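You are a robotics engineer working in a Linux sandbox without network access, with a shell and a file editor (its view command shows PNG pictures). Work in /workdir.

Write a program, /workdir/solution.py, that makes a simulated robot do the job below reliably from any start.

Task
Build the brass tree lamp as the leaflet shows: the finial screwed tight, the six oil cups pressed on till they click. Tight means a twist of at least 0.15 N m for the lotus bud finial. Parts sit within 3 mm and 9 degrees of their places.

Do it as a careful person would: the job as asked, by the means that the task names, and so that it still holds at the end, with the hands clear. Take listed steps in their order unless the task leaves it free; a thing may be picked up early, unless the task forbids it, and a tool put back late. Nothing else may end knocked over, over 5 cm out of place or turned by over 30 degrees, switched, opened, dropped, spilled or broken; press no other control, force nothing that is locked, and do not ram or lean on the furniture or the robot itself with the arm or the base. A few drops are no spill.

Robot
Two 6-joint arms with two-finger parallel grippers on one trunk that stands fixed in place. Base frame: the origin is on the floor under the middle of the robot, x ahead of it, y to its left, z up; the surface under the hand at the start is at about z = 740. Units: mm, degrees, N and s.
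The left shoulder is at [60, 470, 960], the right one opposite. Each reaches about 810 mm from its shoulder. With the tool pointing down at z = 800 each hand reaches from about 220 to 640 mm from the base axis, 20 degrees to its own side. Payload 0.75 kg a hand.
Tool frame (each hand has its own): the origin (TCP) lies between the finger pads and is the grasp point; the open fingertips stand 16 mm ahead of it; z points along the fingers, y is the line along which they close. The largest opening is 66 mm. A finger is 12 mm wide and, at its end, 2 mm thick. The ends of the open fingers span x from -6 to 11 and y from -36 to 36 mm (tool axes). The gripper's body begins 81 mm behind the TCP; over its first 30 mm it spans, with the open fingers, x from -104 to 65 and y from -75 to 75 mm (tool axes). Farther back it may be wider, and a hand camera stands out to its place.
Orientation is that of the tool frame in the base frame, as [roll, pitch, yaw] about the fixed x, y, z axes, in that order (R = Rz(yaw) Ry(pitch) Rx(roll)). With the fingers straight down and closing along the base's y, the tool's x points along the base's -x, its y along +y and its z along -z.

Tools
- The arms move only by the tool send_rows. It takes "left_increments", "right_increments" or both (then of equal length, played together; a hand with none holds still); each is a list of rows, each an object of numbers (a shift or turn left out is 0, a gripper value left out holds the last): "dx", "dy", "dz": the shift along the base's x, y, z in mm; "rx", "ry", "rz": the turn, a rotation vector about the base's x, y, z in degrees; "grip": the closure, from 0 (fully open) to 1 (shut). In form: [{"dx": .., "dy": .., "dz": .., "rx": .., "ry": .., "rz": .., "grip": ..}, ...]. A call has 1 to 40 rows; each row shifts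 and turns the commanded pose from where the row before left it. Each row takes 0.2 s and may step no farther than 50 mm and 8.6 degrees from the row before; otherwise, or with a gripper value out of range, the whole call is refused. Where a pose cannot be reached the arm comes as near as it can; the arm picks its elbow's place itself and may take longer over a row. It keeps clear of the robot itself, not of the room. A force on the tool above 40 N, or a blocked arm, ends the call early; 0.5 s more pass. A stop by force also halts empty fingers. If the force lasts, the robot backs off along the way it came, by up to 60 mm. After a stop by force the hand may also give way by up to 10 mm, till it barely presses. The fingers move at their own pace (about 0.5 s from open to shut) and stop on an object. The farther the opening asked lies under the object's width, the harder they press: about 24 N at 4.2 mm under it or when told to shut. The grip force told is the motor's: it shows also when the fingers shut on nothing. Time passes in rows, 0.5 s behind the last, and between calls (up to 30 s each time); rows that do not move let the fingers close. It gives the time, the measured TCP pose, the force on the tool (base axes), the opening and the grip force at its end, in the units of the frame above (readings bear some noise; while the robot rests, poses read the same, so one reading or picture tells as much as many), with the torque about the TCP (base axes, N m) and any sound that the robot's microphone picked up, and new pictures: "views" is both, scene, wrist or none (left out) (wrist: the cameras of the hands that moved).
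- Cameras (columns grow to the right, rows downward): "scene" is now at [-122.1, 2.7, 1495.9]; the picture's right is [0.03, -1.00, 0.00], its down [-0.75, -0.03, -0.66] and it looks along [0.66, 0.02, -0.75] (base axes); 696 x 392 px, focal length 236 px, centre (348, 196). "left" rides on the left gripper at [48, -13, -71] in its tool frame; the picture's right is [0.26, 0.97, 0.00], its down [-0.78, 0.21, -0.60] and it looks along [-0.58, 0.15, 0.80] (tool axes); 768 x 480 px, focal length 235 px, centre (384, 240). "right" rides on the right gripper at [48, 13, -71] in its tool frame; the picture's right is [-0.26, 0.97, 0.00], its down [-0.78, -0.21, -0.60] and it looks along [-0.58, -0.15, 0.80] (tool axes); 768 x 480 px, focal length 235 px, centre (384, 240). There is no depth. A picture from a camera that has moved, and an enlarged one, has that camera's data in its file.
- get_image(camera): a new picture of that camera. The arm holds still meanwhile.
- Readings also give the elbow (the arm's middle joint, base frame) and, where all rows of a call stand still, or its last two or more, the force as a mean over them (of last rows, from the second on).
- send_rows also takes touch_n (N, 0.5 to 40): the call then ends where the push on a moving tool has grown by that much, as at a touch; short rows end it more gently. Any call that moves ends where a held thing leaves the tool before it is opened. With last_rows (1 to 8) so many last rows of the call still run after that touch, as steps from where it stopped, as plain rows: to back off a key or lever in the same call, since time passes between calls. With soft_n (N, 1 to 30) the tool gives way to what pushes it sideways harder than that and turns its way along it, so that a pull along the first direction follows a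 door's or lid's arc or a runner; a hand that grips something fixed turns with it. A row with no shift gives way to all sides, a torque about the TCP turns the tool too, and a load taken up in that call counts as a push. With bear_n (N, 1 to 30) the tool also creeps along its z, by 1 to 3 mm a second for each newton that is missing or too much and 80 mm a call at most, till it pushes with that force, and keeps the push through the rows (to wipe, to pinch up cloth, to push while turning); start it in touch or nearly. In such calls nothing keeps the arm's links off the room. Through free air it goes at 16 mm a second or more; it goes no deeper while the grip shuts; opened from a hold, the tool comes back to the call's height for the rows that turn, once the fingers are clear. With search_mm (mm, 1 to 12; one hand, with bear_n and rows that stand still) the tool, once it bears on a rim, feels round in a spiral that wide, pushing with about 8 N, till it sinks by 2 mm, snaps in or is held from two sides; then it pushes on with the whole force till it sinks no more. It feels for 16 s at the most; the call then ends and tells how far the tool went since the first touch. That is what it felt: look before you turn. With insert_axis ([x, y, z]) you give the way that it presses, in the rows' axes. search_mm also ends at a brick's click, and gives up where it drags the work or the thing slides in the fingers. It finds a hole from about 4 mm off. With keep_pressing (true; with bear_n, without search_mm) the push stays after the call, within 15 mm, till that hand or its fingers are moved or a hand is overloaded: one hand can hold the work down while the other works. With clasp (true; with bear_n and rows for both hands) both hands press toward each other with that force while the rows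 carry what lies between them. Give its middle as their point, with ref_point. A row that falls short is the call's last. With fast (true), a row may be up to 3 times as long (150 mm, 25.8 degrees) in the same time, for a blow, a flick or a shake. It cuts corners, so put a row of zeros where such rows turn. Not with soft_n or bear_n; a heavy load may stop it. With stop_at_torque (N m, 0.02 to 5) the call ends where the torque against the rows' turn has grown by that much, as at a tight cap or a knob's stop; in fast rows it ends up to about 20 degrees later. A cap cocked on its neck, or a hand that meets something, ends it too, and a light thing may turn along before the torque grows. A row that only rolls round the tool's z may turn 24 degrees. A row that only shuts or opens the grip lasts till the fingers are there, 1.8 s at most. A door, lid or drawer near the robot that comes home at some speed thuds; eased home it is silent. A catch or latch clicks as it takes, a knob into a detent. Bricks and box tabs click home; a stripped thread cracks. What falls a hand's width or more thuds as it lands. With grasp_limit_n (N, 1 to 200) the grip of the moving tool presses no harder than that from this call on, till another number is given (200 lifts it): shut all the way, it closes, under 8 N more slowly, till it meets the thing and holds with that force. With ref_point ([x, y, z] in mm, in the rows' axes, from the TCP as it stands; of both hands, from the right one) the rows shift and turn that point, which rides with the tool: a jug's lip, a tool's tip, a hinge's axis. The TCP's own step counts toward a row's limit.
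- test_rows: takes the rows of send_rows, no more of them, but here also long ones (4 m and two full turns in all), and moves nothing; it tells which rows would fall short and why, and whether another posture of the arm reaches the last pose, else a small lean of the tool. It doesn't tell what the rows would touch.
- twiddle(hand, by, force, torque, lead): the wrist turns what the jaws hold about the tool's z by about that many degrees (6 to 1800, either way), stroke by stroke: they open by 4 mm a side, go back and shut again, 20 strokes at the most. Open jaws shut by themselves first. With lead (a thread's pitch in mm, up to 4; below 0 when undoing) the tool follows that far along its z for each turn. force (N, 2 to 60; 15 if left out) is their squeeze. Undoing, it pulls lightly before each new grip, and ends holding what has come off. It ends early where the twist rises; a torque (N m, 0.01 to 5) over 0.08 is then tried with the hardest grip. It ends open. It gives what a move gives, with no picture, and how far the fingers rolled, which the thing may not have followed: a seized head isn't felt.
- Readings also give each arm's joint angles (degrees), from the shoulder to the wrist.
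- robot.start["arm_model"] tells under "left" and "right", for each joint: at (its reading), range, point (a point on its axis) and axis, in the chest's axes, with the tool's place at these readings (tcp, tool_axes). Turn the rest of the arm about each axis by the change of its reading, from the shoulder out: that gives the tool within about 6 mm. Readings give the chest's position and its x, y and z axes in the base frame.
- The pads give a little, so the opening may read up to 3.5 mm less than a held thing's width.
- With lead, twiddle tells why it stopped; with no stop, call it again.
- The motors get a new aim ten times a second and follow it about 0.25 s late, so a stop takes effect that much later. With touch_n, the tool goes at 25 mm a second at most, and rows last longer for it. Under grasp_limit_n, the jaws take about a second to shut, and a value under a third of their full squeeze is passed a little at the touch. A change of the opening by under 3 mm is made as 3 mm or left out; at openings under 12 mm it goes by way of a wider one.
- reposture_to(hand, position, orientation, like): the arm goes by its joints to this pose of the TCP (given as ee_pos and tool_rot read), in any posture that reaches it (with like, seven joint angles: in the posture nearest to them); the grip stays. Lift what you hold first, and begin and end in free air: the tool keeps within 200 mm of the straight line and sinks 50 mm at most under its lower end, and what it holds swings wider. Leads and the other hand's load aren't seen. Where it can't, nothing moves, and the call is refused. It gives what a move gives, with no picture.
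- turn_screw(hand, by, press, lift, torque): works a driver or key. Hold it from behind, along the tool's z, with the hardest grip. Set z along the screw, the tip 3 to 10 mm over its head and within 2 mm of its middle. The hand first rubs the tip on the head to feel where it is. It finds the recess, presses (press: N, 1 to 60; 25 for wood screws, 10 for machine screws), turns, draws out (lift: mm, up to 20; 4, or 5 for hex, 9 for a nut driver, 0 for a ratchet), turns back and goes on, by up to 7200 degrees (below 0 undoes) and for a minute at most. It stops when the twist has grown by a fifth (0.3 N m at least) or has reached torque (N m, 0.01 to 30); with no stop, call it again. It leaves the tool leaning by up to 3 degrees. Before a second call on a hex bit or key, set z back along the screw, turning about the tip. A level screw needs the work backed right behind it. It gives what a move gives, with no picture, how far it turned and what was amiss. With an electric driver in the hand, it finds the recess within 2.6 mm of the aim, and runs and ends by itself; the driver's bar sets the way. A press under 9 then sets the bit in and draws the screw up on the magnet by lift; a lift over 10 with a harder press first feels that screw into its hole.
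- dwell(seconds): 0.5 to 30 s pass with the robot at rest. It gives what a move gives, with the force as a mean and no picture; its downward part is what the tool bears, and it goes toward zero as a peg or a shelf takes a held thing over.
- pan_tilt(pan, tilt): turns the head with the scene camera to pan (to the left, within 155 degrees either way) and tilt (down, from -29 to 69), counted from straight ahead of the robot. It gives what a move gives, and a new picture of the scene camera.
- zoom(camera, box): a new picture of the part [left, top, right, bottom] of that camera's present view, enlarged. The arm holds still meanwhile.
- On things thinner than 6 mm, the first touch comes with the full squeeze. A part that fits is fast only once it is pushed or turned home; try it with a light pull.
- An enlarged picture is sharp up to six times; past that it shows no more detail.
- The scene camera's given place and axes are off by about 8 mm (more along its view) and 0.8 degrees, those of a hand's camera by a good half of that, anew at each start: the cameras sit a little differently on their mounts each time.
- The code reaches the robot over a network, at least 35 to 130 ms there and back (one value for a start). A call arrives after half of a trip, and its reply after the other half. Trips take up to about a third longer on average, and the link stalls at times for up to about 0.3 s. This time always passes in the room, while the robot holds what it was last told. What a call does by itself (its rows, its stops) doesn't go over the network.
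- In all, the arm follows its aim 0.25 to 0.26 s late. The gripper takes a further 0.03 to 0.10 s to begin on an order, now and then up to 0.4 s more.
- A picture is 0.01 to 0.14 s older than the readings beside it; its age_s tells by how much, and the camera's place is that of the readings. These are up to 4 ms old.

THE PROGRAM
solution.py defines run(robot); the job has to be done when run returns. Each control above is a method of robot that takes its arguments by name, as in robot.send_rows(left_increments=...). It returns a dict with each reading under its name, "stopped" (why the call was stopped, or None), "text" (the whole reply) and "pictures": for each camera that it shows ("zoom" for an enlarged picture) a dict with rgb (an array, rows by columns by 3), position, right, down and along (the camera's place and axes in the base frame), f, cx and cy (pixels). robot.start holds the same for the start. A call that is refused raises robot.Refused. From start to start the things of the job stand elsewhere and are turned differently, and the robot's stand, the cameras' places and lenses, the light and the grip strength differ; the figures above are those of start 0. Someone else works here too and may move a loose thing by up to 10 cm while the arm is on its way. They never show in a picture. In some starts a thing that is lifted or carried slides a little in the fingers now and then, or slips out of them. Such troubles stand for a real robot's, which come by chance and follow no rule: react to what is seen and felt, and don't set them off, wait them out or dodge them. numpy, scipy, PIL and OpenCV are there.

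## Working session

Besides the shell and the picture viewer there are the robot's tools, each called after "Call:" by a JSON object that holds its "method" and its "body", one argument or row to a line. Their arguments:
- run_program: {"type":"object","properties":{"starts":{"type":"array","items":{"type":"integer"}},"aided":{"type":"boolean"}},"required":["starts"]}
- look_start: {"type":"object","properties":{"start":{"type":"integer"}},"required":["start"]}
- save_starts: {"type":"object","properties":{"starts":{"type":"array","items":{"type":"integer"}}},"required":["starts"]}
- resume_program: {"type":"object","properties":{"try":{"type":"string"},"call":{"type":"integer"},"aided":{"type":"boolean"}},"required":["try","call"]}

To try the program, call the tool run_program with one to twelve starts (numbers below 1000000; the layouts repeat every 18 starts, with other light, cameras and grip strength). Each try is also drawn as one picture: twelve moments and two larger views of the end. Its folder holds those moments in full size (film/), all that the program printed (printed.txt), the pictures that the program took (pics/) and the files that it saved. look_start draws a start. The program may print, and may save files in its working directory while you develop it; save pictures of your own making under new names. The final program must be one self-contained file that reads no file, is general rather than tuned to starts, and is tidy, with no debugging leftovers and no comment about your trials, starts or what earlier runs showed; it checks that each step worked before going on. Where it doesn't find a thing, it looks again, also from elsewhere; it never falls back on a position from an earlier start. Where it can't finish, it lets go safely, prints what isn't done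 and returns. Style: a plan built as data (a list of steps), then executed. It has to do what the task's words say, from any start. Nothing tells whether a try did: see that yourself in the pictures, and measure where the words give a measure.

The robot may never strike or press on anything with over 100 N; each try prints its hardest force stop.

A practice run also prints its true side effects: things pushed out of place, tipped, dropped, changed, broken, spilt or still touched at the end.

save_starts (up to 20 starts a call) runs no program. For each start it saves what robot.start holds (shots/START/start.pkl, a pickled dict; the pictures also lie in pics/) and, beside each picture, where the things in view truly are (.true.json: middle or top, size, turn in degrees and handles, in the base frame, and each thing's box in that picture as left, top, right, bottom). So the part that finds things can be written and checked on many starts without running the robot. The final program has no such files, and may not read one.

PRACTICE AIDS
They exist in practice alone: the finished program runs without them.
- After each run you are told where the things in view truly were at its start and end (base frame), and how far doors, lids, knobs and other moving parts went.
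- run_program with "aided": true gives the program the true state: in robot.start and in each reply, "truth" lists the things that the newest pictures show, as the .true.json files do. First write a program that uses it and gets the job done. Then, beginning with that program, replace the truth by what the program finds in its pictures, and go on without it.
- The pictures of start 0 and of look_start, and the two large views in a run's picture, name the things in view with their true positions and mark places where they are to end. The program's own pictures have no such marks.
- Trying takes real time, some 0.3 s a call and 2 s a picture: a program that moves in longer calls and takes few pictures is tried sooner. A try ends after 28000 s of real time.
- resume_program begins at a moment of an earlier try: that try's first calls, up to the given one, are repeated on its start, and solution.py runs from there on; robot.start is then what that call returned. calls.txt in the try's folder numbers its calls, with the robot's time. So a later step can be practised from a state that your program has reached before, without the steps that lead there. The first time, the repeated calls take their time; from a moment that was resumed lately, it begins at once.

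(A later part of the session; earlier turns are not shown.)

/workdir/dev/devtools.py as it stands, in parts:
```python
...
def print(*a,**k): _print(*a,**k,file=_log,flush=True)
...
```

Call:
{"method": "run_program", "body": {
  "starts": [18,19,20,21,22,24]
}}

```text
start 18: the program ran to its end; ended at 1065 s after 771 calls; force stops 0; side effects: none; picture: runs/035_start18/film.png
truly, at the start (base frame, mm): tree lamp foot middle [464.0, 141.0, 864.0], turned -93.0 degrees; brass drip plate middle [521.0, -56.0, 758.0], turned 78.0 degrees; brass spacer bead middle [475.0, 387.0, 762.0], turned -157.0 degrees; long cross arm middle [449.0, 272.0, 761.0], turned -3.0 degrees; brass spacer bead middle [463.0, 483.0, 762.0], turned -156.0 degrees; middle cross arm middle [338.0, 516.0, 761.0], turned -97.0 degrees; brass spacer bead middle [313.0, 326.0, 762.0], turned 22.0 degrees; short cross arm middle [558.0, 111.0, 761.0], turned 91.0 degrees; brass spacer bead middle [410.0, 472.0, 762.0], turned 175.0 degrees; brass top bowl middle [570.0, -226.0, 757.0], turned 15.0 degrees; lotus bud finial middle [401.0, -8.0, 762.0], turned 142.0 degrees; brass oil cup middle [375.0, -297.0, 754.0], turned 161.0 degrees; brass oil cup middle [334.0, 122.0, 762.0], turned 103.0 degrees; brass oil cup middle [289.0, -144.0, 762.0], turned 63.0 degrees; brass oil cup middle [288.0, -14.0, 762.0], turned -164.0 degrees; brass oil cup middle [562.0, -302.0, 754.0], turned -87.0 degrees
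truly, at the end (base frame, mm): tree lamp foot middle [464.0, 141.0, 864.0], turned -93.0 degrees; brass drip plate middle [464.0, 140.0, 790.0], turned 72.0 degrees; brass spacer bead middle [464.0, 140.0, 854.0], turned -147.0 degrees; long cross arm middle [463.0, 140.0, 837.0], turned -93.0 degrees; brass spacer bead middle [464.0, 141.0, 938.0], turned 105.0 degrees; middle cross arm middle [463.0, 141.0, 879.0], turned -3.0 degrees; brass spacer bead middle [463.0, 140.0, 812.0], turned -167.0 degrees; short cross arm middle [464.0, 140.0, 921.0], turned -93.0 degrees; brass spacer bead middle [464.0, 141.0, 896.0], turned -23.0 degrees; brass top bowl middle [464.0, 141.0, 959.0], turned 44.0 degrees; lotus bud finial middle [369.0, 39.0, 772.0], turned 4.0 degrees; brass oil cup middle [375.0, -297.0, 754.0], turned 161.0 degrees; brass oil cup middle [335.0, 122.0, 762.0], turned 103.0 degrees; brass oil cup middle [289.0, -144.0, 762.0], turned 63.0 degrees; brass oil cup middle [288.0, -14.0, 762.0], turned -164.0 degrees; brass oil cup middle [562.0, -302.0, 754.0], turned -87.0 degrees
GAVE UP 12 put the finial on the rod at (0, 0, 224)

start 19: the program ran to its end; ended at 977 s after 754 calls; force stops 0; side effects: none; picture: runs/035_start19/film.png
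truly, at the start (base frame, mm): tree lamp foot middle [518.0, 42.0, 864.0], turned -91.0 degrees; brass drip plate middle [574.0, -129.0, 758.0], turned -91.0 degrees; brass spacer bead middle [622.0, 380.0, 762.0], turned 164.0 degrees; long cross arm middle [500.0, 173.0, 761.0], turned -1.0 degrees; brass spacer bead middle [345.0, 118.0, 762.0], turned -172.0 degrees; middle cross arm middle [517.0, 242.0, 761.0], turned -1.0 degrees; brass spacer bead middle [470.0, 424.0, 762.0], turned -157.0 degrees; short cross arm middle [553.0, 311.0, 761.0], turned -1.0 degrees; brass spacer bead middle [377.0, 479.0, 753.0], turned 72.0 degrees; brass top bowl middle [393.0, -331.0, 757.0], turned -101.0 degrees; lotus bud finial middle [328.0, -134.0, 762.0], turned 69.0 degrees; brass oil cup middle [592.0, -338.0, 762.0], turned -172.0 degrees; brass oil cup middle [383.0, 19.0, 762.0], turned 147.0 degrees; brass oil cup middle [533.0, -263.0, 762.0], turned 156.0 degrees; brass oil cup middle [456.0, -232.0, 762.0], turned 151.0 degrees; brass oil cup middle [448.0, -88.0, 762.0], turned 73.0 degrees
truly, at the end (base frame, mm): tree lamp foot middle [517.0, 42.0, 864.0], turned -89.0 degrees; brass drip plate middle [517.0, 42.0, 790.0], turned -80.0 degrees; brass spacer bead middle [518.0, 43.0, 854.0], turned 50.0 degrees; long cross arm middle [517.0, 42.0, 837.0], turned -87.0 degrees; brass spacer bead middle [517.0, 43.0, 812.0], turned -162.0 degrees; middle cross arm middle [517.0, 43.0, 879.0], turned 2.0 degrees; brass spacer bead middle [518.0, 42.0, 896.0], turned 32.0 degrees; short cross arm middle [517.0, 42.0, 921.0], turned -87.0 degrees; brass spacer bead middle [517.0, 43.0, 938.0], turned 155.0 degrees; brass top bowl middle [517.0, 43.0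, 959.0], turned -68.0 degrees; lotus bud finial middle [361.0, -97.0, 761.0], turned -53.0 degrees; brass oil cup middle [592.0, -338.0, 762.0], turned -172.0 degrees; brass oil cup middle [383.0, 19.0, 762.0], turned 147.0 degrees; brass oil cup middle [533.0, -263.0, 762.0], turned 156.0 degrees; brass oil cup middle [456.0, -232.0, 762.0], turned 151.0 degrees; brass oil cup middle [448.0, -88.0, 762.0], turned 73.0 degrees
GAVE UP 12 put the finial on the rod at (0, 0, 224)

start 20: the program ran to its end; ended at 1161 s after 894 calls; force stops 0; side effects: none; picture: runs/035_start20/film.png
truly, at the start (base frame, mm): tree lamp foot middle [480.0, 15.0, 864.0], turned -90.0 degrees; brass drip plate middle [540.0, -155.0, 758.0], turned -90.0 degrees; brass spacer bead middle [355.0, 333.0, 762.0], turned -169.0 degrees; long cross arm middle [460.0, 145.0, 761.0], turned 0.0 degrees; brass spacer bead middle [406.0, 372.0, 762.0], turned 40.0 degrees; middle cross arm middle [305.0, 185.0, 761.0], turned -87.0 degrees; brass spacer bead middle [337.0, 432.0, 753.0], turned 10.0 degrees; short cross arm middle [497.0, 235.0, 761.0], turned 175.0 degrees; brass spacer bead middle [510.0, 351.0, 762.0], turned 141.0 degrees; brass top bowl middle [417.0, -390.0, 754.0], turned -8.0 degrees; lotus bud finial middle [411.0, -116.0, 762.0], turned 167.0 degrees; brass oil cup middle [315.0, -352.0, 762.0], turned 2.0 degrees; brass oil cup middle [466.0, -300.0, 762.0], turned -80.0 degrees; brass oil cup middle [635.0, -368.0, 755.0], turned -76.0 degrees; brass oil cup middle [399.0, -265.0, 762.0], turned -93.0 degrees; brass oil cup middle [302.0, -100.0, 762.0], turned -4.0 degrees
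truly, at the end (base frame, mm): tree lamp foot middle [481.0, 13.0, 864.0], turned -92.0 degrees; brass drip plate middle [481.0, 12.0, 790.0], turned -87.0 degrees; brass spacer bead middle [481.0, 13.0, 854.0], turned 22.0 degrees; long cross arm middle [481.0, 13.0, 837.0], turned -92.0 degrees; brass spacer bead middle [481.0, 12.0, 896.0], turned -131.0 degrees; middle cross arm middle [481.0, 13.0, 879.0], turned 178.0 degrees; brass spacer bead middle [481.0, 14.0, 938.0], turned 112.0 degrees; short cross arm middle [481.0, 13.0, 921.0], turned 87.0 degrees; brass spacer bead middle [481.0, 13.0, 812.0], turned 140.0 degrees; brass top bowl middle [481.0, 12.0, 959.0], turned 144.0 degrees; lotus bud finial middle [372.0, -168.0, 772.0], turned -27.0 degrees; brass oil cup middle [315.0, -352.0, 762.0], turned 2.0 degrees; brass oil cup middle [466.0, -300.0, 762.0], turned -79.0 degrees; brass oil cup middle [635.0, -368.0, 755.0], turned -76.0 degrees; brass oil cup middle [399.0, -265.0, 762.0], turned -93.0 degrees; brass oil cup middle [302.0, -100.0, 762.0], turned -4.0 degrees
GAVE UP 12 put the finial on the rod at (0, 0, 224)

start 21: the program ran to its end; ended at 1053 s after 805 calls; force stops 0; side effects: none; picture: runs/035_start21/film.png
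truly, at the start (base frame, mm): tree lamp foot middle [460.0, 28.0, 864.0], turned -91.0 degrees; brass drip plate middle [516.0, -144.0, 758.0], turned -91.0 degrees; brass spacer bead middle [349.0, 454.0, 752.0], turned -5.0 degrees; long cross arm middle [442.0, 158.0, 761.0], turned -1.0 degrees; brass spacer bead middle [423.0, 388.0, 762.0], turned 170.0 degrees; middle cross arm middle [459.0, 228.0, 761.0], turned -1.0 degrees; brass spacer bead middle [579.0, 345.0, 762.0], turned -32.0 degrees; short cross arm middle [495.0, 297.0, 761.0], turned -1.0 degrees; brass spacer bead middle [277.0, 310.0, 762.0], turned -83.0 degrees; brass top bowl middle [530.0, -305.0, 757.0], turned 99.0 degrees; lotus bud finial middle [311.0, -316.0, 762.0], turned 174.0 degrees; brass oil cup middle [342.0, 92.0, 762.0], turned -18.0 degrees; brass oil cup middle [368.0, -253.0, 762.0], turned -13.0 degrees; brass oil cup middle [320.0, -46.0, 762.0], turned 123.0 degrees; brass oil cup middle [316.0, 211.0, 762.0], turned 150.0 degrees; brass oil cup middle [418.0, -100.0, 762.0], turned 102.0 degrees
truly, at the end (base frame, mm): tree lamp foot middle [460.0, 27.0, 864.0], turned -91.0 degrees; brass drip plate middle [460.0, 27.0, 790.0], turned 161.0 degrees; brass spacer bead middle [460.0, 27.0, 938.0], turned -163.0 degrees; long cross arm middle [460.0, 28.0, 837.0], turned -91.0 degrees; brass spacer bead middle [460.0, 27.0, 896.0], turned -15.0 degrees; middle cross arm middle [460.0, 27.0, 879.0], turned -1.0 degrees; brass spacer bead middle [460.0, 27.0, 854.0], turned 53.0 degrees; short cross arm middle [460.0, 27.0, 921.0], turned 87.0 degrees; brass spacer bead middle [460.0, 27.0, 812.0], turned 59.0 degrees; brass top bowl middle [459.0, 27.0,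 959.0], turned 178.0 degrees; lotus bud finial middle [459.0, -212.0, 762.0], turned -90.0 degrees; brass oil cup middle [342.0, 92.0, 762.0], turned -18.0 degrees; brass oil cup middle [368.0, -253.0, 762.0], turned -13.0 degrees; brass oil cup middle [320.0, -47.0, 762.0], turned 123.0 degrees; brass oil cup middle [316.0, 211.0, 762.0], turned 150.0 degrees; brass oil cup middle [418.0, -100.0, 762.0], turned 102.0 degrees
GAVE UP 12 put the finial on the rod at (0, 0, 224)

start 22: the program ran to its end; ended at 922 s after 666 calls; force stops 0; side effects: none; picture: runs/035_start22/film.png
truly, at the start (base frame, mm): tree lamp foot middle [478.0, 24.0, 864.0], turned -90.0 degrees; brass drip plate middle [537.0, -147.0, 758.0], turned -90.0 degrees; brass spacer bead middle [296.0, 193.0, 762.0], turned 26.0 degrees; long cross arm middle [459.0, 154.0, 761.0], turned 0.0 degrees; brass spacer bead middle [346.0, 232.0, 762.0], turned -58.0 degrees; middle cross arm middle [450.0, 402.0, 761.0], turned 82.0 degrees; brass spacer bead middle [277.0, 406.0, 753.0], turned -51.0 degrees; short cross arm middle [556.0, 298.0, 761.0], turned 175.0 degrees; brass spacer bead middle [394.0, 413.0, 762.0], turned 59.0 degrees; brass top bowl middle [488.0, -383.0, 753.0], turned 15.0 degrees; lotus bud finial middle [326.0, -210.0, 762.0], turned 136.0 degrees; brass oil cup middle [377.0, 59.0, 762.0], turned 90.0 degrees; brass oil cup middle [631.0, -313.0, 755.0], turned 84.0 degrees; brass oil cup middle [331.0, -354.0, 762.0], turned -150.0 degrees; brass oil cup middle [300.0, 41.0, 762.0], turned -67.0 degrees; brass oil cup middle [360.0, -28.0, 762.0], turned 176.0 degrees
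truly, at the end (base frame, mm): tree lamp foot middle [479.0, 24.0, 864.0], turned -103.0 degrees; brass drip plate middle [480.0, 24.0, 790.0], turned -61.0 degrees; brass spacer bead middle [479.0, 24.0, 854.0], turned 150.0 degrees; long cross arm middle [479.0, 24.0, 837.0], turned -103.0 degrees; brass spacer bead middle [479.0, 24.0, 812.0], turned -36.0 degrees; middle cross arm middle [479.0, 24.0, 879.0], turned -13.0 degrees; brass spacer bead middle [480.0, 24.0, 938.0], turned 27.0 degrees; short cross arm middle [479.0, 24.0, 921.0], turned 77.0 degrees; brass spacer bead middle [479.0, 24.0, 896.0], turned -153.0 degrees; brass top bowl middle [447.0, -292.0, 757.0], turned 132.0 degrees; lotus bud finial middle [327.0, -208.0, 762.0], turned 54.0 degrees; brass oil cup middle [378.0, 58.0, 762.0], turned 90.0 degrees; brass oil cup middle [631.0, -313.0, 755.0], turned 84.0 degrees; brass oil cup middle [332.0, -354.0, 762.0], turned -150.0 degrees; brass oil cup middle [300.0, 41.0, 762.0], turned -67.0 degrees; brass oil cup middle [360.0, -28.0, 762.0], turned 176.0 degrees
GAVE UP 11 put the top bowl on the rod at (0, 0, 202)

start 24: the program ran to its end; ended at 1066 s after 838 calls; force stops 0; side effects: none; picture: runs/035_start24/film.png
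truly, at the start (base frame, mm): tree lamp foot middle [478.0, -70.0, 864.0], turned -90.0 degrees; brass drip plate middle [542.0, -215.0, 758.0], turned -10.0 degrees; brass spacer bead middle [549.0, 292.0, 762.0], turned 92.0 degrees; long cross arm middle [457.0, 60.0, 761.0], turned 0.0 degrees; brass spacer bead middle [487.0, 246.0, 762.0], turned -109.0 degrees; middle cross arm middle [471.0, 130.0, 761.0], turned 0.0 degrees; brass spacer bead middle [362.0, 216.0, 762.0], turned -73.0 degrees; short cross arm middle [506.0, 200.0, 761.0], turned 0.0 degrees; brass spacer bead middle [318.0, 20.0, 762.0], turned -1.0 degrees; brass top bowl middle [473.0, -476.0, 753.0], turned -3.0 degrees; lotus bud finial middle [344.0, -339.0, 762.0], turned 4.0 degrees; brass oil cup middle [304.0, 92.0, 762.0], turned -17.0 degrees; brass oil cup middle [397.0, -242.0, 762.0], turned 141.0 degrees; brass oil cup middle [409.0, -370.0, 762.0], turned 29.0 degrees; brass oil cup middle [323.0, -276.0, 762.0], turned -3.0 degrees; brass oil cup middle [325.0, -92.0, 762.0], turned 135.0 degrees
truly, at the end (base frame, mm): tree lamp foot middle [478.0, -70.0, 864.0], turned -90.0 degrees; brass drip plate middle [477.0, -69.0, 790.0], turned 7.0 degrees; brass spacer bead middle [478.0, -71.0, 938.0], turned 176.0 degrees; long cross arm middle [478.0, -69.0, 837.0], turned 0.0 degrees; brass spacer bead middle [478.0, -70.0, 896.0], turned -66.0 degrees; middle cross arm middle [478.0, -70.0, 879.0], turned -90.0 degrees; brass spacer bead middle [479.0, -70.0, 854.0], turned -179.0 degrees; short cross arm middle [478.0, -70.0, 921.0], turned -180.0 degrees; brass spacer bead middle [477.0, -70.0, 812.0], turned -112.0 degrees; brass top bowl middle [477.0, -70.0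, 959.0], turned 142.0 degrees; lotus bud finial middle [502.0, -403.0, 761.0], turned 36.0 degrees; brass oil cup middle [304.0, 92.0, 762.0], turned -17.0 degrees; brass oil cup middle [397.0, -242.0, 762.0], turned 141.0 degrees; brass oil cup middle [410.0, -370.0, 762.0], turned 29.0 degrees; brass oil cup middle [323.0, -276.0, 762.0], turned -3.0 degrees; brass oil cup middle [325.0, -92.0, 762.0], turned 135.0 degrees
GAVE UP 12 put the finial on the rod at (0, 0, 224)
```

```bash
cd /workdir; cat /tmp/l17.txt | sed 's/np.float64//g; s/array//g; s/  */ /g'; cat > tr <<'EOF'
#!/bin/bash
# tr RUN FROMSTEP TOSTEP width
./lg $1 ${4:-170} | awk -v a="^STEP $2 " -v b="^STEP $3 " '$0~a{p=1} $0~b{p=0} p' | grep -v "File\|\^\^\|Traceb\|run_path\|^ [a-z_.]*(\|^ raise\|^ [a-z, _]* = \|^ if \|^ return\|^ note $\|\.\.\.<"
EOF
chmod +x tr; for s in 18 19 20 21 22 24; do echo "== $s"; grep -h "^Trouble\|^While" runs/035_start$s/log.txt | sed 's/ at (.*))//; s/Trouble (put the//' | uniq -c;  grep -h " bare \|placed\|  turn" runs/035_start$s/log.txt | awk '/turn/{printf "turn %s; ",$2} /placed/{printf "%s ",substr($2,1,4)} /bare/{printf "%s/%s; ",$2,$4}'; echo; done
```

```text
[530. -35. 749.] [(0, (29.3)), (12, (29.5)), (-12, (12.4)), (22, (11.9)), (-22, (10.6))]
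[644. -44. 761.] -92.0 [-40, -30, -20, -10, 0, 10, 20, 30, 40, 50, 60, 70, 80, 90, 100, 110, 120, 130, 140]
[('drip plate', ([ 589., -230., 758.])), ('foot', ([530., -35., 765.])), ('rod', ([530., -35., 864.]))]
0 {}
15 {}
25 {}
45 {}
60 {}
None
== 18
      6  finial on the rod: the lamp is not where it was
turn 0; drip 1.1/0.74; bead 0.63/0.47; long 1.62/0.57; bead 0.6/0.62; midd 1.04/0.6; bead 0.75/0.6; shor 1.47/0.57; bead 0.62/0.61; top 1.0/0.65; fini 1.0/0.04; fini 1.0/0.04; fini 1.0/0.04; fini 1.0/0.03; fini 1.0/0.04; fini 1.0/0.04; 
== 19
      6  finial on the rod: the lamp is not where it was
turn 22; drip 1.25/0.72; bead 0.85/0.39; long 1.6/0.55; bead 0.4/0.63; midd 1.5/0.48; bead 0.53/0.59; shor 1.47/0.52; bead 0.77/0.53; top 1.0/0.51; fini 1.0/0.07; fini 1.0/0.06; fini 1.0/0.07; fini 1.0/0.07; fini 1.0/0.08; fini 1.0/0.07; 
== 20
      1  bead on the rod: the bead is not where it was
      1  bead on the rod: the bead sticks on the rod
      1  bead on the rod: the bead is not where it was
      1  bead on the rod: the bead can't be seated as it is held
      1  top bowl on the rod: the lamp is not where it was
      6  finial on the rod: the lamp is not where it was
turn -12; drip 1.85/0.66; bead 1.15/0.39; long 2.27/0.52; bead 3.73/-0.12; bead 3.56/-0.1; bead 3.38/-0.11; bead 3.62/-0.11; bead 0.97/0.59; midd 1.99/0.49; bead 1.07/0.57; shor 2.43/0.47; bead 1.1/0.49; top 1.0/0.07; top 1.0/0.44; fini 1.0/0.05; fini 1.0/0.07; fini 1.0/0.07; fini 1.0/0.06; fini 1.0/0.06; fini 1.0/0.07; 
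== 21
      2  bead on the rod: the bead sticks on the rod
      6  finial on the rod: the lamp is not where it was
turn 0; drip 1.08/0.74; bead 0.75/0.37; long 1.53/0.59; bead 0.5/0.61; midd 1.11/0.55; bead 0.74/0.59; shor 0.95/0.58; bead 3.94/-0.13; bead 3.88/-0.07; bead 0.57/0.59; top 1.0/0.63; fini 1.0/0.04; fini 1.0/0.04; fini 1.0/0.04; fini 1.0/0.04; fini 1.0/0.04; fini 1.0/0.04; 
== 22
      6  top bowl on the rod: the lamp is not where it was
turn -12; drip 1.27/0.71; bead 0.73/0.42; long 1.26/0.55; bead 0.41/0.62; midd 1.13/0.6; bead 0.43/0.61; shor 1.58/0.54; bead 0.46/0.56; top 1.0/0.07; top 1.0/0.06; top 1.0/0.06; top 1.0/0.07; top 1.0/0.08; top 1.0/0.08; 
== 24
      2  long arm on the rod: the long arm sticks on the rod
      6  finial on the rod: the lamp is not where it was
turn 0; drip 0.9/0.76; bead 0.64/0.39; long 4.05/-0.24; long 3.79/-0.25; long 1.34/0.55; bead 0.36/0.62; midd 1.16/0.61; bead 0.58/0.56; shor 0.99/0.57; bead 0.46/0.61; top 1.0/0.55; fini 1.0/0.04; fini 1.0/0.04; fini 1.0/0.04; fini 1.0/0.04; fini 1.0/0.05; fini 1.0/0.03; 
```

```bash
cd /workdir && ./tr 035_start24 5 6 130 | grep -v "choose\|closely\|gripped\|^rod" | awk '/load|Trouble|touching|lamp|arms|bare|STEP/' | sed 's/{.touching.: True, .rest.: 2}/T/' | head -60; ./tr 035_start19 1 4 130 | grep "lamp" | cut -c1-60 | head; ./tr 035_start19 4 30 130 | grep "lamp\|STEP" | awk '/STEP/{printf "\n%s %s: ",$2,$5;next} {printf "%.0f ",$5}'
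```

```text
STEP 5 put the long arm on the rod at (0, 0, 76) call 138 cpu 51
 lamp [476.59 -63.29 749.1 ] 90.5 ['left', 'right', 'scene'] ['left', 'right', 'scene'] [ 48. 151.] [ 80. 250.] [ 0.2 -0.2 0.2 0. 
 load long arm 0.57 [0.3 0.8 0.6 0. 0. 0. 0.4 0.8 0.5 0.2 0.5 0.2]
 lamp [476.96 -63.33 749.12] 90.5 ['left', 'right', 'scene'] ['left', 'right', 'scene'] [ 47. 149.] [ 79. 236.] [ 0.4 -0. 0. 0. 0.
 load long arm 0.59 [0.3 0.8 0.6 0. 0. 0. 0.4 0.8 0.6 0.2 0.5 0.2]
 slide [ 0.6 0.2 -2.8] [0.3 0.1 0.3] T 
 slide [0.3 0.2 2.5] [-0. 0. 0.2] T 
 slide [ 0.3 0.3 20.3] [-1.5 -0.8 0.3] T 
Trouble (put the long arm on the rod at (0, 0, 76)): the long arm sticks on the rod
 slide [-1.3 -0.2 -2.8] [ 0. 0.2 -0.1] {'touching': True} 
 slide [ 0.8 -1. -0.1] [-0.3 -0.2 0.1] T 
 lamp [477.17 -63.23 748.88] 76.5 ['left', 'right', 'scene'] ['left', 'right', 'scene'] [243.] [358.] [ 0.2 0.1 -0.2 0. -0. 0. 0.3
 arms [70.7] [8.] [270.] [ 0.5 -0.2 -0.1 0. 0. -5.8 0. 0. -0.8 0.1 -0.2 0.8]
 bare 4.05 score -0.24
 lamp [477.67 -63.74 748.55] 76.5 ['left', 'right', 'scene'] ['left', 'right', 'scene'] [ 54. 199.] [ 77. 292.] [ 0.5 -0.5 -0.3 0.
 load long arm 0.65 [0.4 0.7 0.6 0. 0. 0. 0.4 0.7 0.5 0.2 0.5 0.2]
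 lamp [477.82 -63.67 748.46] 76.5 ['left', 'right', 'scene'] ['left', 'right', 'scene'] [ 49. 186.] [ 73. 276.] [ 0.1 0.1 -0.1 0. 
 load long arm 0.64 [0.4 0.7 0.6 0. 0. 0. 0.4 0.7 0.5 0.2 0.5 0.2]
 slide [-1.1 -0.8 -1.7] [-0. -0.1 0.1] T 
 slide [-1.2 0.4 3.6] [ 0.4 -0.2 0. ] T 
 slide [ 0.3 2. 21.1] [ 1.9 -1. -0.1] T 
Trouble (put the long arm on the rod at (0, 0, 76)): the long arm sticks on the rod
 slide [-1.4 0.7 -1.6] [-0.2 0. 0.6] {'touching': True} 
 slide [0.6 0.5 0.9] [ 0.2 -0.1 0.2] T 
 lamp [476.46 -62.74 748.59] 0.49999999999999645 ['left', 'right', 'scene'] ['left', 'right', 'scene'] [246.] [348.] [-1.4 0.9 0.1
 arms [3.4] [6.] [358.] [-0.1 -0.8 -1. 0. -0.1 2.9 -0.1 0. -0.5 -1.1 0.2 0.6]
 bare 3.79 score -0.25
 lamp [477.1 -62.68 748.69] 0.49999999999999645 ['left', 'right', 'scene'] ['left', 'right', 'scene'] [ 57. 168.] [ 79. 228.] [ 0.
 load long arm 0.69 [0.8 0.4 0.7 0. 0. 0. 0.8 0.4 0.5 0.5 0.1 0.2]
 lamp [477.31 -62.96 748.52] 0.49999999999999645 ['left', 'right'] ['left', 'right'] [ 12. 158.] [ 17. 215.] [ 0.2 -0.3 -0.2 0. 0.
 load long arm 0.69 [0.8 0.4 0.7 0. 0. 0. 0.8 0.4 0.5 0.5 0.2 0.2]
 slide [-0.6 -0.4 0.4] [ 0.3 -0.1 -0.2] T 
 slide [ 0.3 -0. -2. ] [-0.1 -0. -0.2] T 
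 slide [0.2 0.2 0.7] [ 0.1 -0. -0.1] T 
 slide [ 0.6 -0.1 0.1] [ 0. 0.1 -0.3] T 
 slide [-0.1 0.3 -0.6] [-0. -0.1 -0.1] T 
 slide [ 0.5 0.3 -0.2] [ 0.1 -0. -0.1] T 
 lamp [476.46 -62.58 748.63] 0.49999999999999645 ['left', 'right', 'scene'] ['left', 'right', 'scene'] [243.] [349.] [-0.8 0.4 0.1
 arms [0.8] [245.] [363.] [ 0. 0.4 -0.2 0. -0.1 0.3 0.4 -0.4 0.2 -0. -0.2 -0.5]
 bare 1.34 score 0.55
 lamp [525.38 42.67 749.89] 88.5 ['left', 'right', 'scene'] 
 lamp [524.48 43.39 749.35] 91.5 ['left', 'right', 'scene'] 
 lamp [524.46 44.48 748.86] 91.5 ['left', 'right', 'scene'] 
 lamp [524.64 44.28 748.33] 91.5 ['left', 'right', 'scene'] 
 lamp [524.33 43.14 749.54] 91.5 ['left', 'right', 'scene'] 

4 bead: 92 92 92 
5 long: 92 92 92 
6 bead: 92 92 92 
7 middle: 92 92 94 
8 bead: 94 94 94 
9 short: 0 94 90 
10 bead: 90 90 90 
11 top: 90 90 90 
12 finial: 0 90 0 90 0 90 0 0 0 90 0 90 
```

```bash
cd /workdir && for a in "035_start20 6 7" "035_start21 10 11"; do ./tr $a 150 | grep -v "choose\|^rod" | awk '/load|Trouble|touching|lamp|bare|STEP|gripped|closely/' | sed 's/{.touching.: True, .rest.: 2}/T/; s/\[.left.*scene.\]//; s/\[.left., .right.\]//g' | head -42; done
```

```text
STEP 6 put the bead on the rod at (0, 0, 92) call 195 cpu 53
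 closely bead  [354.4 331.3 762.2] [0. 0. 0.] 0.1 0.0 [304.] 0
Trouble (put the bead on the rod at (0, 0, 92)): the bead is not where it was
 lamp [479.47 12.32 751.29] 88.5  [222.] [365.] [ 0.1 -0.1 0. 0. -0. 0. 0.4 -0.2 0.1 0.3 1.3 0.8]
 bare 3.73 score -0.12
 closely bead  [374.2 243.7 762.9] [ 1.8 -0.1 0.3] 94.1 0.49 [298.] 771
 closely bead  [374.2 243.5 763.3] [-0.1 -0.1 0.4] 95.4 0.53 [287.] 892
 gripped 25.2 [0.43 1.13 0.54]
 lamp [480.29 12.6 751.38] 88.5  [19. 41.] [29. 98.] [ 0.8 0.3 0.1 -0. -0. -0. -0.2 1.3 1. -1.7 0
 load bead 0.37 [0.4 0.9 0.9 0. 0. 0. 0.5 0.9 0.5 2. 0.5 0.5]
 lamp [480.4 12.79 751.43] 88.5  [20. 39.] [31. 96.] [ 0.1 0.2 0. 0. -0. -0. -0.1 0.5 0.2 -1.6 0.
 load bead 0.35 [0.3 0.9 0.9 0. 0. 0. 0.5 0.9 0.5 2. 0.5 0.5]
 slide [ 0.8 -1.9 8.1] [-1.1 -0.4 0.3] T 
 slide [ 2.1 -3.3 20.2] [-2.2 -0.9 0.7] T 
Trouble (put the bead on the rod at (0, 0, 92)): the bead sticks on the rod
 slide [-1. 0.8 -2.2] [ 0.1 -0.1 -0.1] {'touching': True} 
 slide [ 0.3 -0.8 1.8] [ 0. -0.2 -0.1] T 
 lamp [479.5 12.51 751.3 ] 88.5  [216.] [357.] [-0.9 -0.3 -0.1 0. -0. -0. 0.5 -0.5 -0.1 0.2 1.6 0
 bare 3.56 score -0.1
 closely bead  [386.6 133.5 763.3] [1.3 4.3 1.3] 0.0 0.26 [226.] 547
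Trouble (put the bead on the rod at (0, 0, 92)): the bead is not where it was
 lamp [479.48 12.35 751.24] 88.5  [222.] [365.] [-0. -0.2 -0.1 0. 0. 0. 0.7 -0.4 -0.1 0.2 1.4 0.8
 bare 3.38 score -0.11
 closely bead  [387.8 132.1 762.5] [2. 0.5 0. ] 89.5 0.81 [191.] 1055
 closely bead ['left'] [388.3 132. 761.7] [ 0.5 -0.1 -0.7] 90.6 0.8 [103.] 551
 gripped 24.2 [ 0.19 0.84 -0.63]
Trouble (put the bead on the rod at (0, 0, 92)): the bead can't be seated as it is held
 slide [-0.8 -0. -0.4] [-0.1 0.1 -0.2] {'touching': True} 
 slide [-0.2 -0.6 -0.1] [-0. 0.2 0.2] T 
 lamp [479.39 12.41 751.27] 88.5  [223.] [365.] [-0.1 0.1 0. 0. -0. -0. 0.6 -0.4 0.1 0.4 1.5 0.7]
 bare 3.62 score -0.11
 closely bead  [398.6 130.6 762.8] [-1.2 1.1 0.4] 91.2 0.8 [296.] 1573
 closely bead  [398.5 130.2 762.7] [-0.1 -0.3 -0.1] 91.7 0.8 [168.] 1094
 gripped 24.2 [0.3 0.02 0.47]
 lamp [479.8 10.76 751.27] 88.5   [ 0. 58.] [ 0. 86.] [ 0.4 -1.7 0. 0. 0. -0. -0. 0.7 1.1 0. -1.4 0. 0.1 -0.3 1.5 1.
 load bead 0.58 [0.8 0.4 1. 0. 0. 0. 0.7 0.5 0.5 0.5 1.6 0.5]
 lamp [479.81 10.99 751.27] 88.5   [ 0. 56.] [ 0. 85.] [ 0. 0.2 0. -0. 0. 0. 0.5 0.5 0.1 0. -0.9 -0. 0.1 -0.3 1.4 1.
 load bead 0.56 [0.8 0.4 1. 0. 0. 0. 0.8 0.5 0.5 0.5 1.7 0.5]
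 slide [-0.1 -0.2 -0.1] [ 0.1 -0.4 0.1] T 
 slide [ 0.4 -0.6 -0.2] [-0.1 -0.3 -0.2] T 
 slide [-0.2 0.1 -0.2] [ 0.1 -0.2 0. ] T 
 slide [-0.1 0.4 -0.2] [ 0.3 -0.2 0.3] T 
STEP 10 put the bead on the rod at (0, 0, 176) call 371 cpu 73
 closely bead  [349.8 454.1 752.7] [ 0.4 -0.3 -0.2] 90.3 0.8 [193.] 1223
 closely bead  [350.1 454. 752.2] [ 0.3 -0.1 -0.5] 90.3 0.82 [184.] 1208
 gripped 24.2 [0.06 0.07 0.11]
 lamp [457.19 28.8 749.8 ] 78.5  [21. 48.] [39. 90.] [-1.1 3. 0.3 0. -0. -0. -0. 3.1 0.8 0.2 -0. 
 load bead 0.45 [0.3 0.7 0.9 0. 0. 0. 0.4 0.6 0.4 1.8 0.5 0.5]
 lamp [456.62 32.43 750.04] 78.5  [22. 51.] [ 43. 121.] [-0.6 3.6 0.2 0. -0. 0. 0.4 -3.4 -1.6 -0.
 load bead 0.38 [0.3 1.1 0.9 0. 0. 0. 0.4 0.8 0.4 1.5 0.5 0.5]
 slide [0.5 0.4 9. ] [-0.6 -0.3 0. ] T 
 slide [-0.3 -2. 6.1] [-0.7 -0.2 -0.1] T 
 slide [ 1.7 -3.3 19. ] [-2.1 -0.9 0.3] T 
Trouble (put the bead on the rod at (0, 0, 176)): the bead sticks on the rod
 slide [-0.4 0.8 2.7] [-0.1 -0.1 -0. ] {'touching': True} 
 slide [ 1.1 -0.4 0.7] [-0.2 -0.4 -0.2] T 
 lamp [457.83 26.68 749.85] 78.5  [] [202.] [321.] [ 1.2 -5.8 -0.2 0. 0. -0. 0.4 0. -0.6 -0.6 0.1 -0.3]
 bare 3.94 score -0.13
 closely bead  [416.1 205.3 762.3] [-0. 0.7 0.3] 0.0 0.75 [241.] 1218
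 closely bead  [416.5 205.7 762.4] [0.4 0.4 0.1] 0.1 0.83 [227.] 1285
 gripped 25.9 [-0.43 -0.03 0.06]
 lamp [449.32 25.01 749.9 ] 78.5  [11. 72.] [71. 82.] [-8.5 -1.7 0.1 0. -0. -0. 0.3 -0.4 -0.9 -1.5 0.4 -0
 load bead 0.74 [0.6 0.6 1. 0. 0. 0. 0.4 0.5 0.7 1. 0.5 0.5]
 lamp [441.08 24.56 749.91] 78.5  [ 4. 79.] [79. 85.] [-8.2 -0.4 0. -0. -0. 0. 0. -0.2 0. -0.2 0.1 -0. 0.
 load bead 0.79 [0.6 0.6 1. 0. 0. 0. 0.4 0.5 0.7 1.1 0.5 0.5]
 slide [-2.2 -2.7 0.9] [-0.5 -0.1 -0.2] T 
 slide [-2.3 -5.8 10.4] [-1.6 -0.6 -0.5] T 
 slide [ -2.7 -10.3 25.1] [-3.2 -1.9 -0.9] T 
Trouble (put the bead on the rod at (0, 0, 176)): the bead sticks on the rod
 slide [0.6 0.4 1.1] [ 0. -0.1 0.2] {'touching': True} 
 slide [-0.7 -0.7 0.6] [-0.2 0. -0.2] T 
 lamp [456.98 26.22 750.11] 88.5  [] [233.] [406.] [15.9 1.7 0.2 0. -0. -0. 1.3 0.2 -0.9 -0.1 -0.8 -1. ]
 bare 3.88 score -0.07
 closely bead  [414.1 205.3 762.1] [-0.2 0.9 0.1] 0.0 0.78 [244.] 1250
 closely bead  [414.1 205.2 762.7] [ 0.1 -0. 0.6] 0.1 0.84 [227.] 1293
 gripped 25.2 [-0.05 0.55 -0.86]
 lamp [457.62 25.9 750.43] 88.5  [39. 71.] [77. 81.] [ 0.6 -0.3 0.3 0. 0. 0. 0.1 0. -0.5 -1.3 0.1 0. 0.1 
 load bead 0.74 [0.5 0.6 0.8 0. 0. 0. 0.4 0.5 0.6 1.2 0.5 0.5]
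 lamp [458.29 25.76 750.36] 88.5  [41. 72.] [79. 80.] [ 0.7 -0.1 -0.1 -0. -0. 0. 0.2 -0. 0. -0.5 0.1 0. -
 load bead 0.76 [0.5 0.5 0.8 0. 0. 0. 0.4 0.5 0.6 1.1 0.5 0.5]
 slide [ 0.6 -0.4 -0.8] [ 0.2 -0. 0.1] T 
 slide [-0.4 -0. -0.6] [ 0.2 0.1 -0. ] T 
 slide [0.8 0.5 0.5] [ 0.2 -0. -0.2] T 
 slide [ 0.5 0.3 -1.4] [ 0.2 -0. 0. ] T 
```

```bash
cd /workdir && python3 - <<'EOF'
import re,glob,collections
for f in sorted(glob.glob('runs/035*/log.txt')):
    st=0;D=collections.defaultdict(list)
    for l in open(f):
        if l.startswith('STEP'): st=int(l.split()[1])
        if l.startswith('rod '):
            t=eval(l[4:].replace('np.float64',''));D[st].append(' '.join(f'{s:.0f}@{x:.1f}' for c,y,s,x in t))
    print(f[5:16],' || '.join(f'{k}: '+', '.join(D[k][:3]) for k in (7,9,10,11,12) if D[k]))
EOF
./tr 035_start21 9 10 150 | grep "^rod\|lamp\|arms"
```

```text
035_start18 7: 6@0.6 6@-0.2, 6@0.4 7@0.9, 4@1.9 4@0.4 5@1.1 || 9: 7@0.5 4@-0.2, 7@0.2 4@-0.7, 5@0.8 4@0.1 4@-0.8 || 10: 2@-0.1 8@0.5 3@-0.4, 8@0.6 3@0.3
035_start19 7: 3@8.0 6@0.0 4@0.9, 0@-7.1 7@-0.6 5@-7.2, 4@-0.9 6@0.5 5@0.5 || 9: 4@0.1 11@0.1 6@1.1, 4@0.1 10@1.2 6@2.4, 4@-0.3 9@0.8 5@1.6 || 10: 14@0.1 4@0.9, 14@0.7 4@1.2
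035_start20 7: 4@-1.1 9@-0.1 4@-1.4, 3@-0.2 10@0.3, 6@1.3 9@0.2 6@-0.1 || 9: 10@0.1 6@-1.6, 10@0.5 6@0.4, 6@1.5 5@0.4 6@0.0 || 10: 9@0.1 6@-1.5, 10@1.0 6@0.4
035_start21 7: 4@-0.1 5@0.5, 4@0.2 5@-0.5, 5@-1.4 4@0.6 8@-0.7 || 9: 5@0.0 9@0.0, 5@0.1 9@1.0, 4@1.4 2@-0.1 9@0.5 || 10: 6@0.3 2@7.9 10@-0.1, 6@0.6 1@5.7 10@-3.2, 2@7.3 10@-1.0
035_start22 7: 8@0.6 6@0.9, 8@0.7 7@1.0, 8@1.4 9@1.0 5@1.1 || 9: 6@-1.3 10@1.0 4@0.9, 5@0.0 10@-0.3 5@0.4, 16@1.9 3@-0.2 2@0.7 || 10: 8@0.8 5@0.9, 6@0.3 5@0.3
035_start24 7: 5@0.2 6@0.4 6@-0.1, 5@-0.1 7@0.8 8@1.3, 4@1.2 5@0.5 9@1.2 || 9: 4@0.3 1@-0.1 6@-0.1, 5@-0.1 4@0.0, 4@0.1 6@0.6 7@-0.4 || 10: 9@-0.9 8@-0.1, 10@0.2 8@0.7
rod [('right', (82.5), (4.7), (0.0)), ('scene', (82.5), (9.1), (0.0))]
 lamp [457.71 24.97 749.44] 82.5 ['left', 'right', 'scene'] ['right', 'scene'] [ 83. 179.] [141. 266.] [-0.3 -0.9 0. -0. -0. 0. 0.2 -0.1 -1.2 0.3 -0.1
rod [('right', (82.5), (4.9), (0.1)), ('scene', (82.5), (8.6), (1.0))]
 lamp [457.83 25.11 749.5 ] 82.5 ['left', 'right', 'scene'] ['right', 'scene'] [ 82. 173.] [143. 265.] [ 0.1 0.1 0.1 -0. -0. 0. 0.1 0.2 0.2 -0. -0.1 0
rod [('left', (88.5), (4.2), (1.4)), ('right', (88.0), (2.3), (-0.1)), ('scene', (76.5), (9.0), (0.5))]
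 lamp [458.27 25.78 749.54] 78.5 ['left', 'right', 'scene'] ['left', 'right', 'scene'] [212.] [283.] [ 0.4 0.7 0. 0. 0. 0. 0.7 -0.1 -0.1 -0.3 0.1 -0.7
 arms [88.5, 179.2, 86.1] [157. 181. 228.] [213. 271. 341.] [ 0.1 0.4 -0.6 -0.1 0. 4. -0.1 0.2 -0.1 -0. -0.2 3.8 0.1 -0.1 -0.4 -0.1 -0. 7.6 0.6 -0.5 -
```

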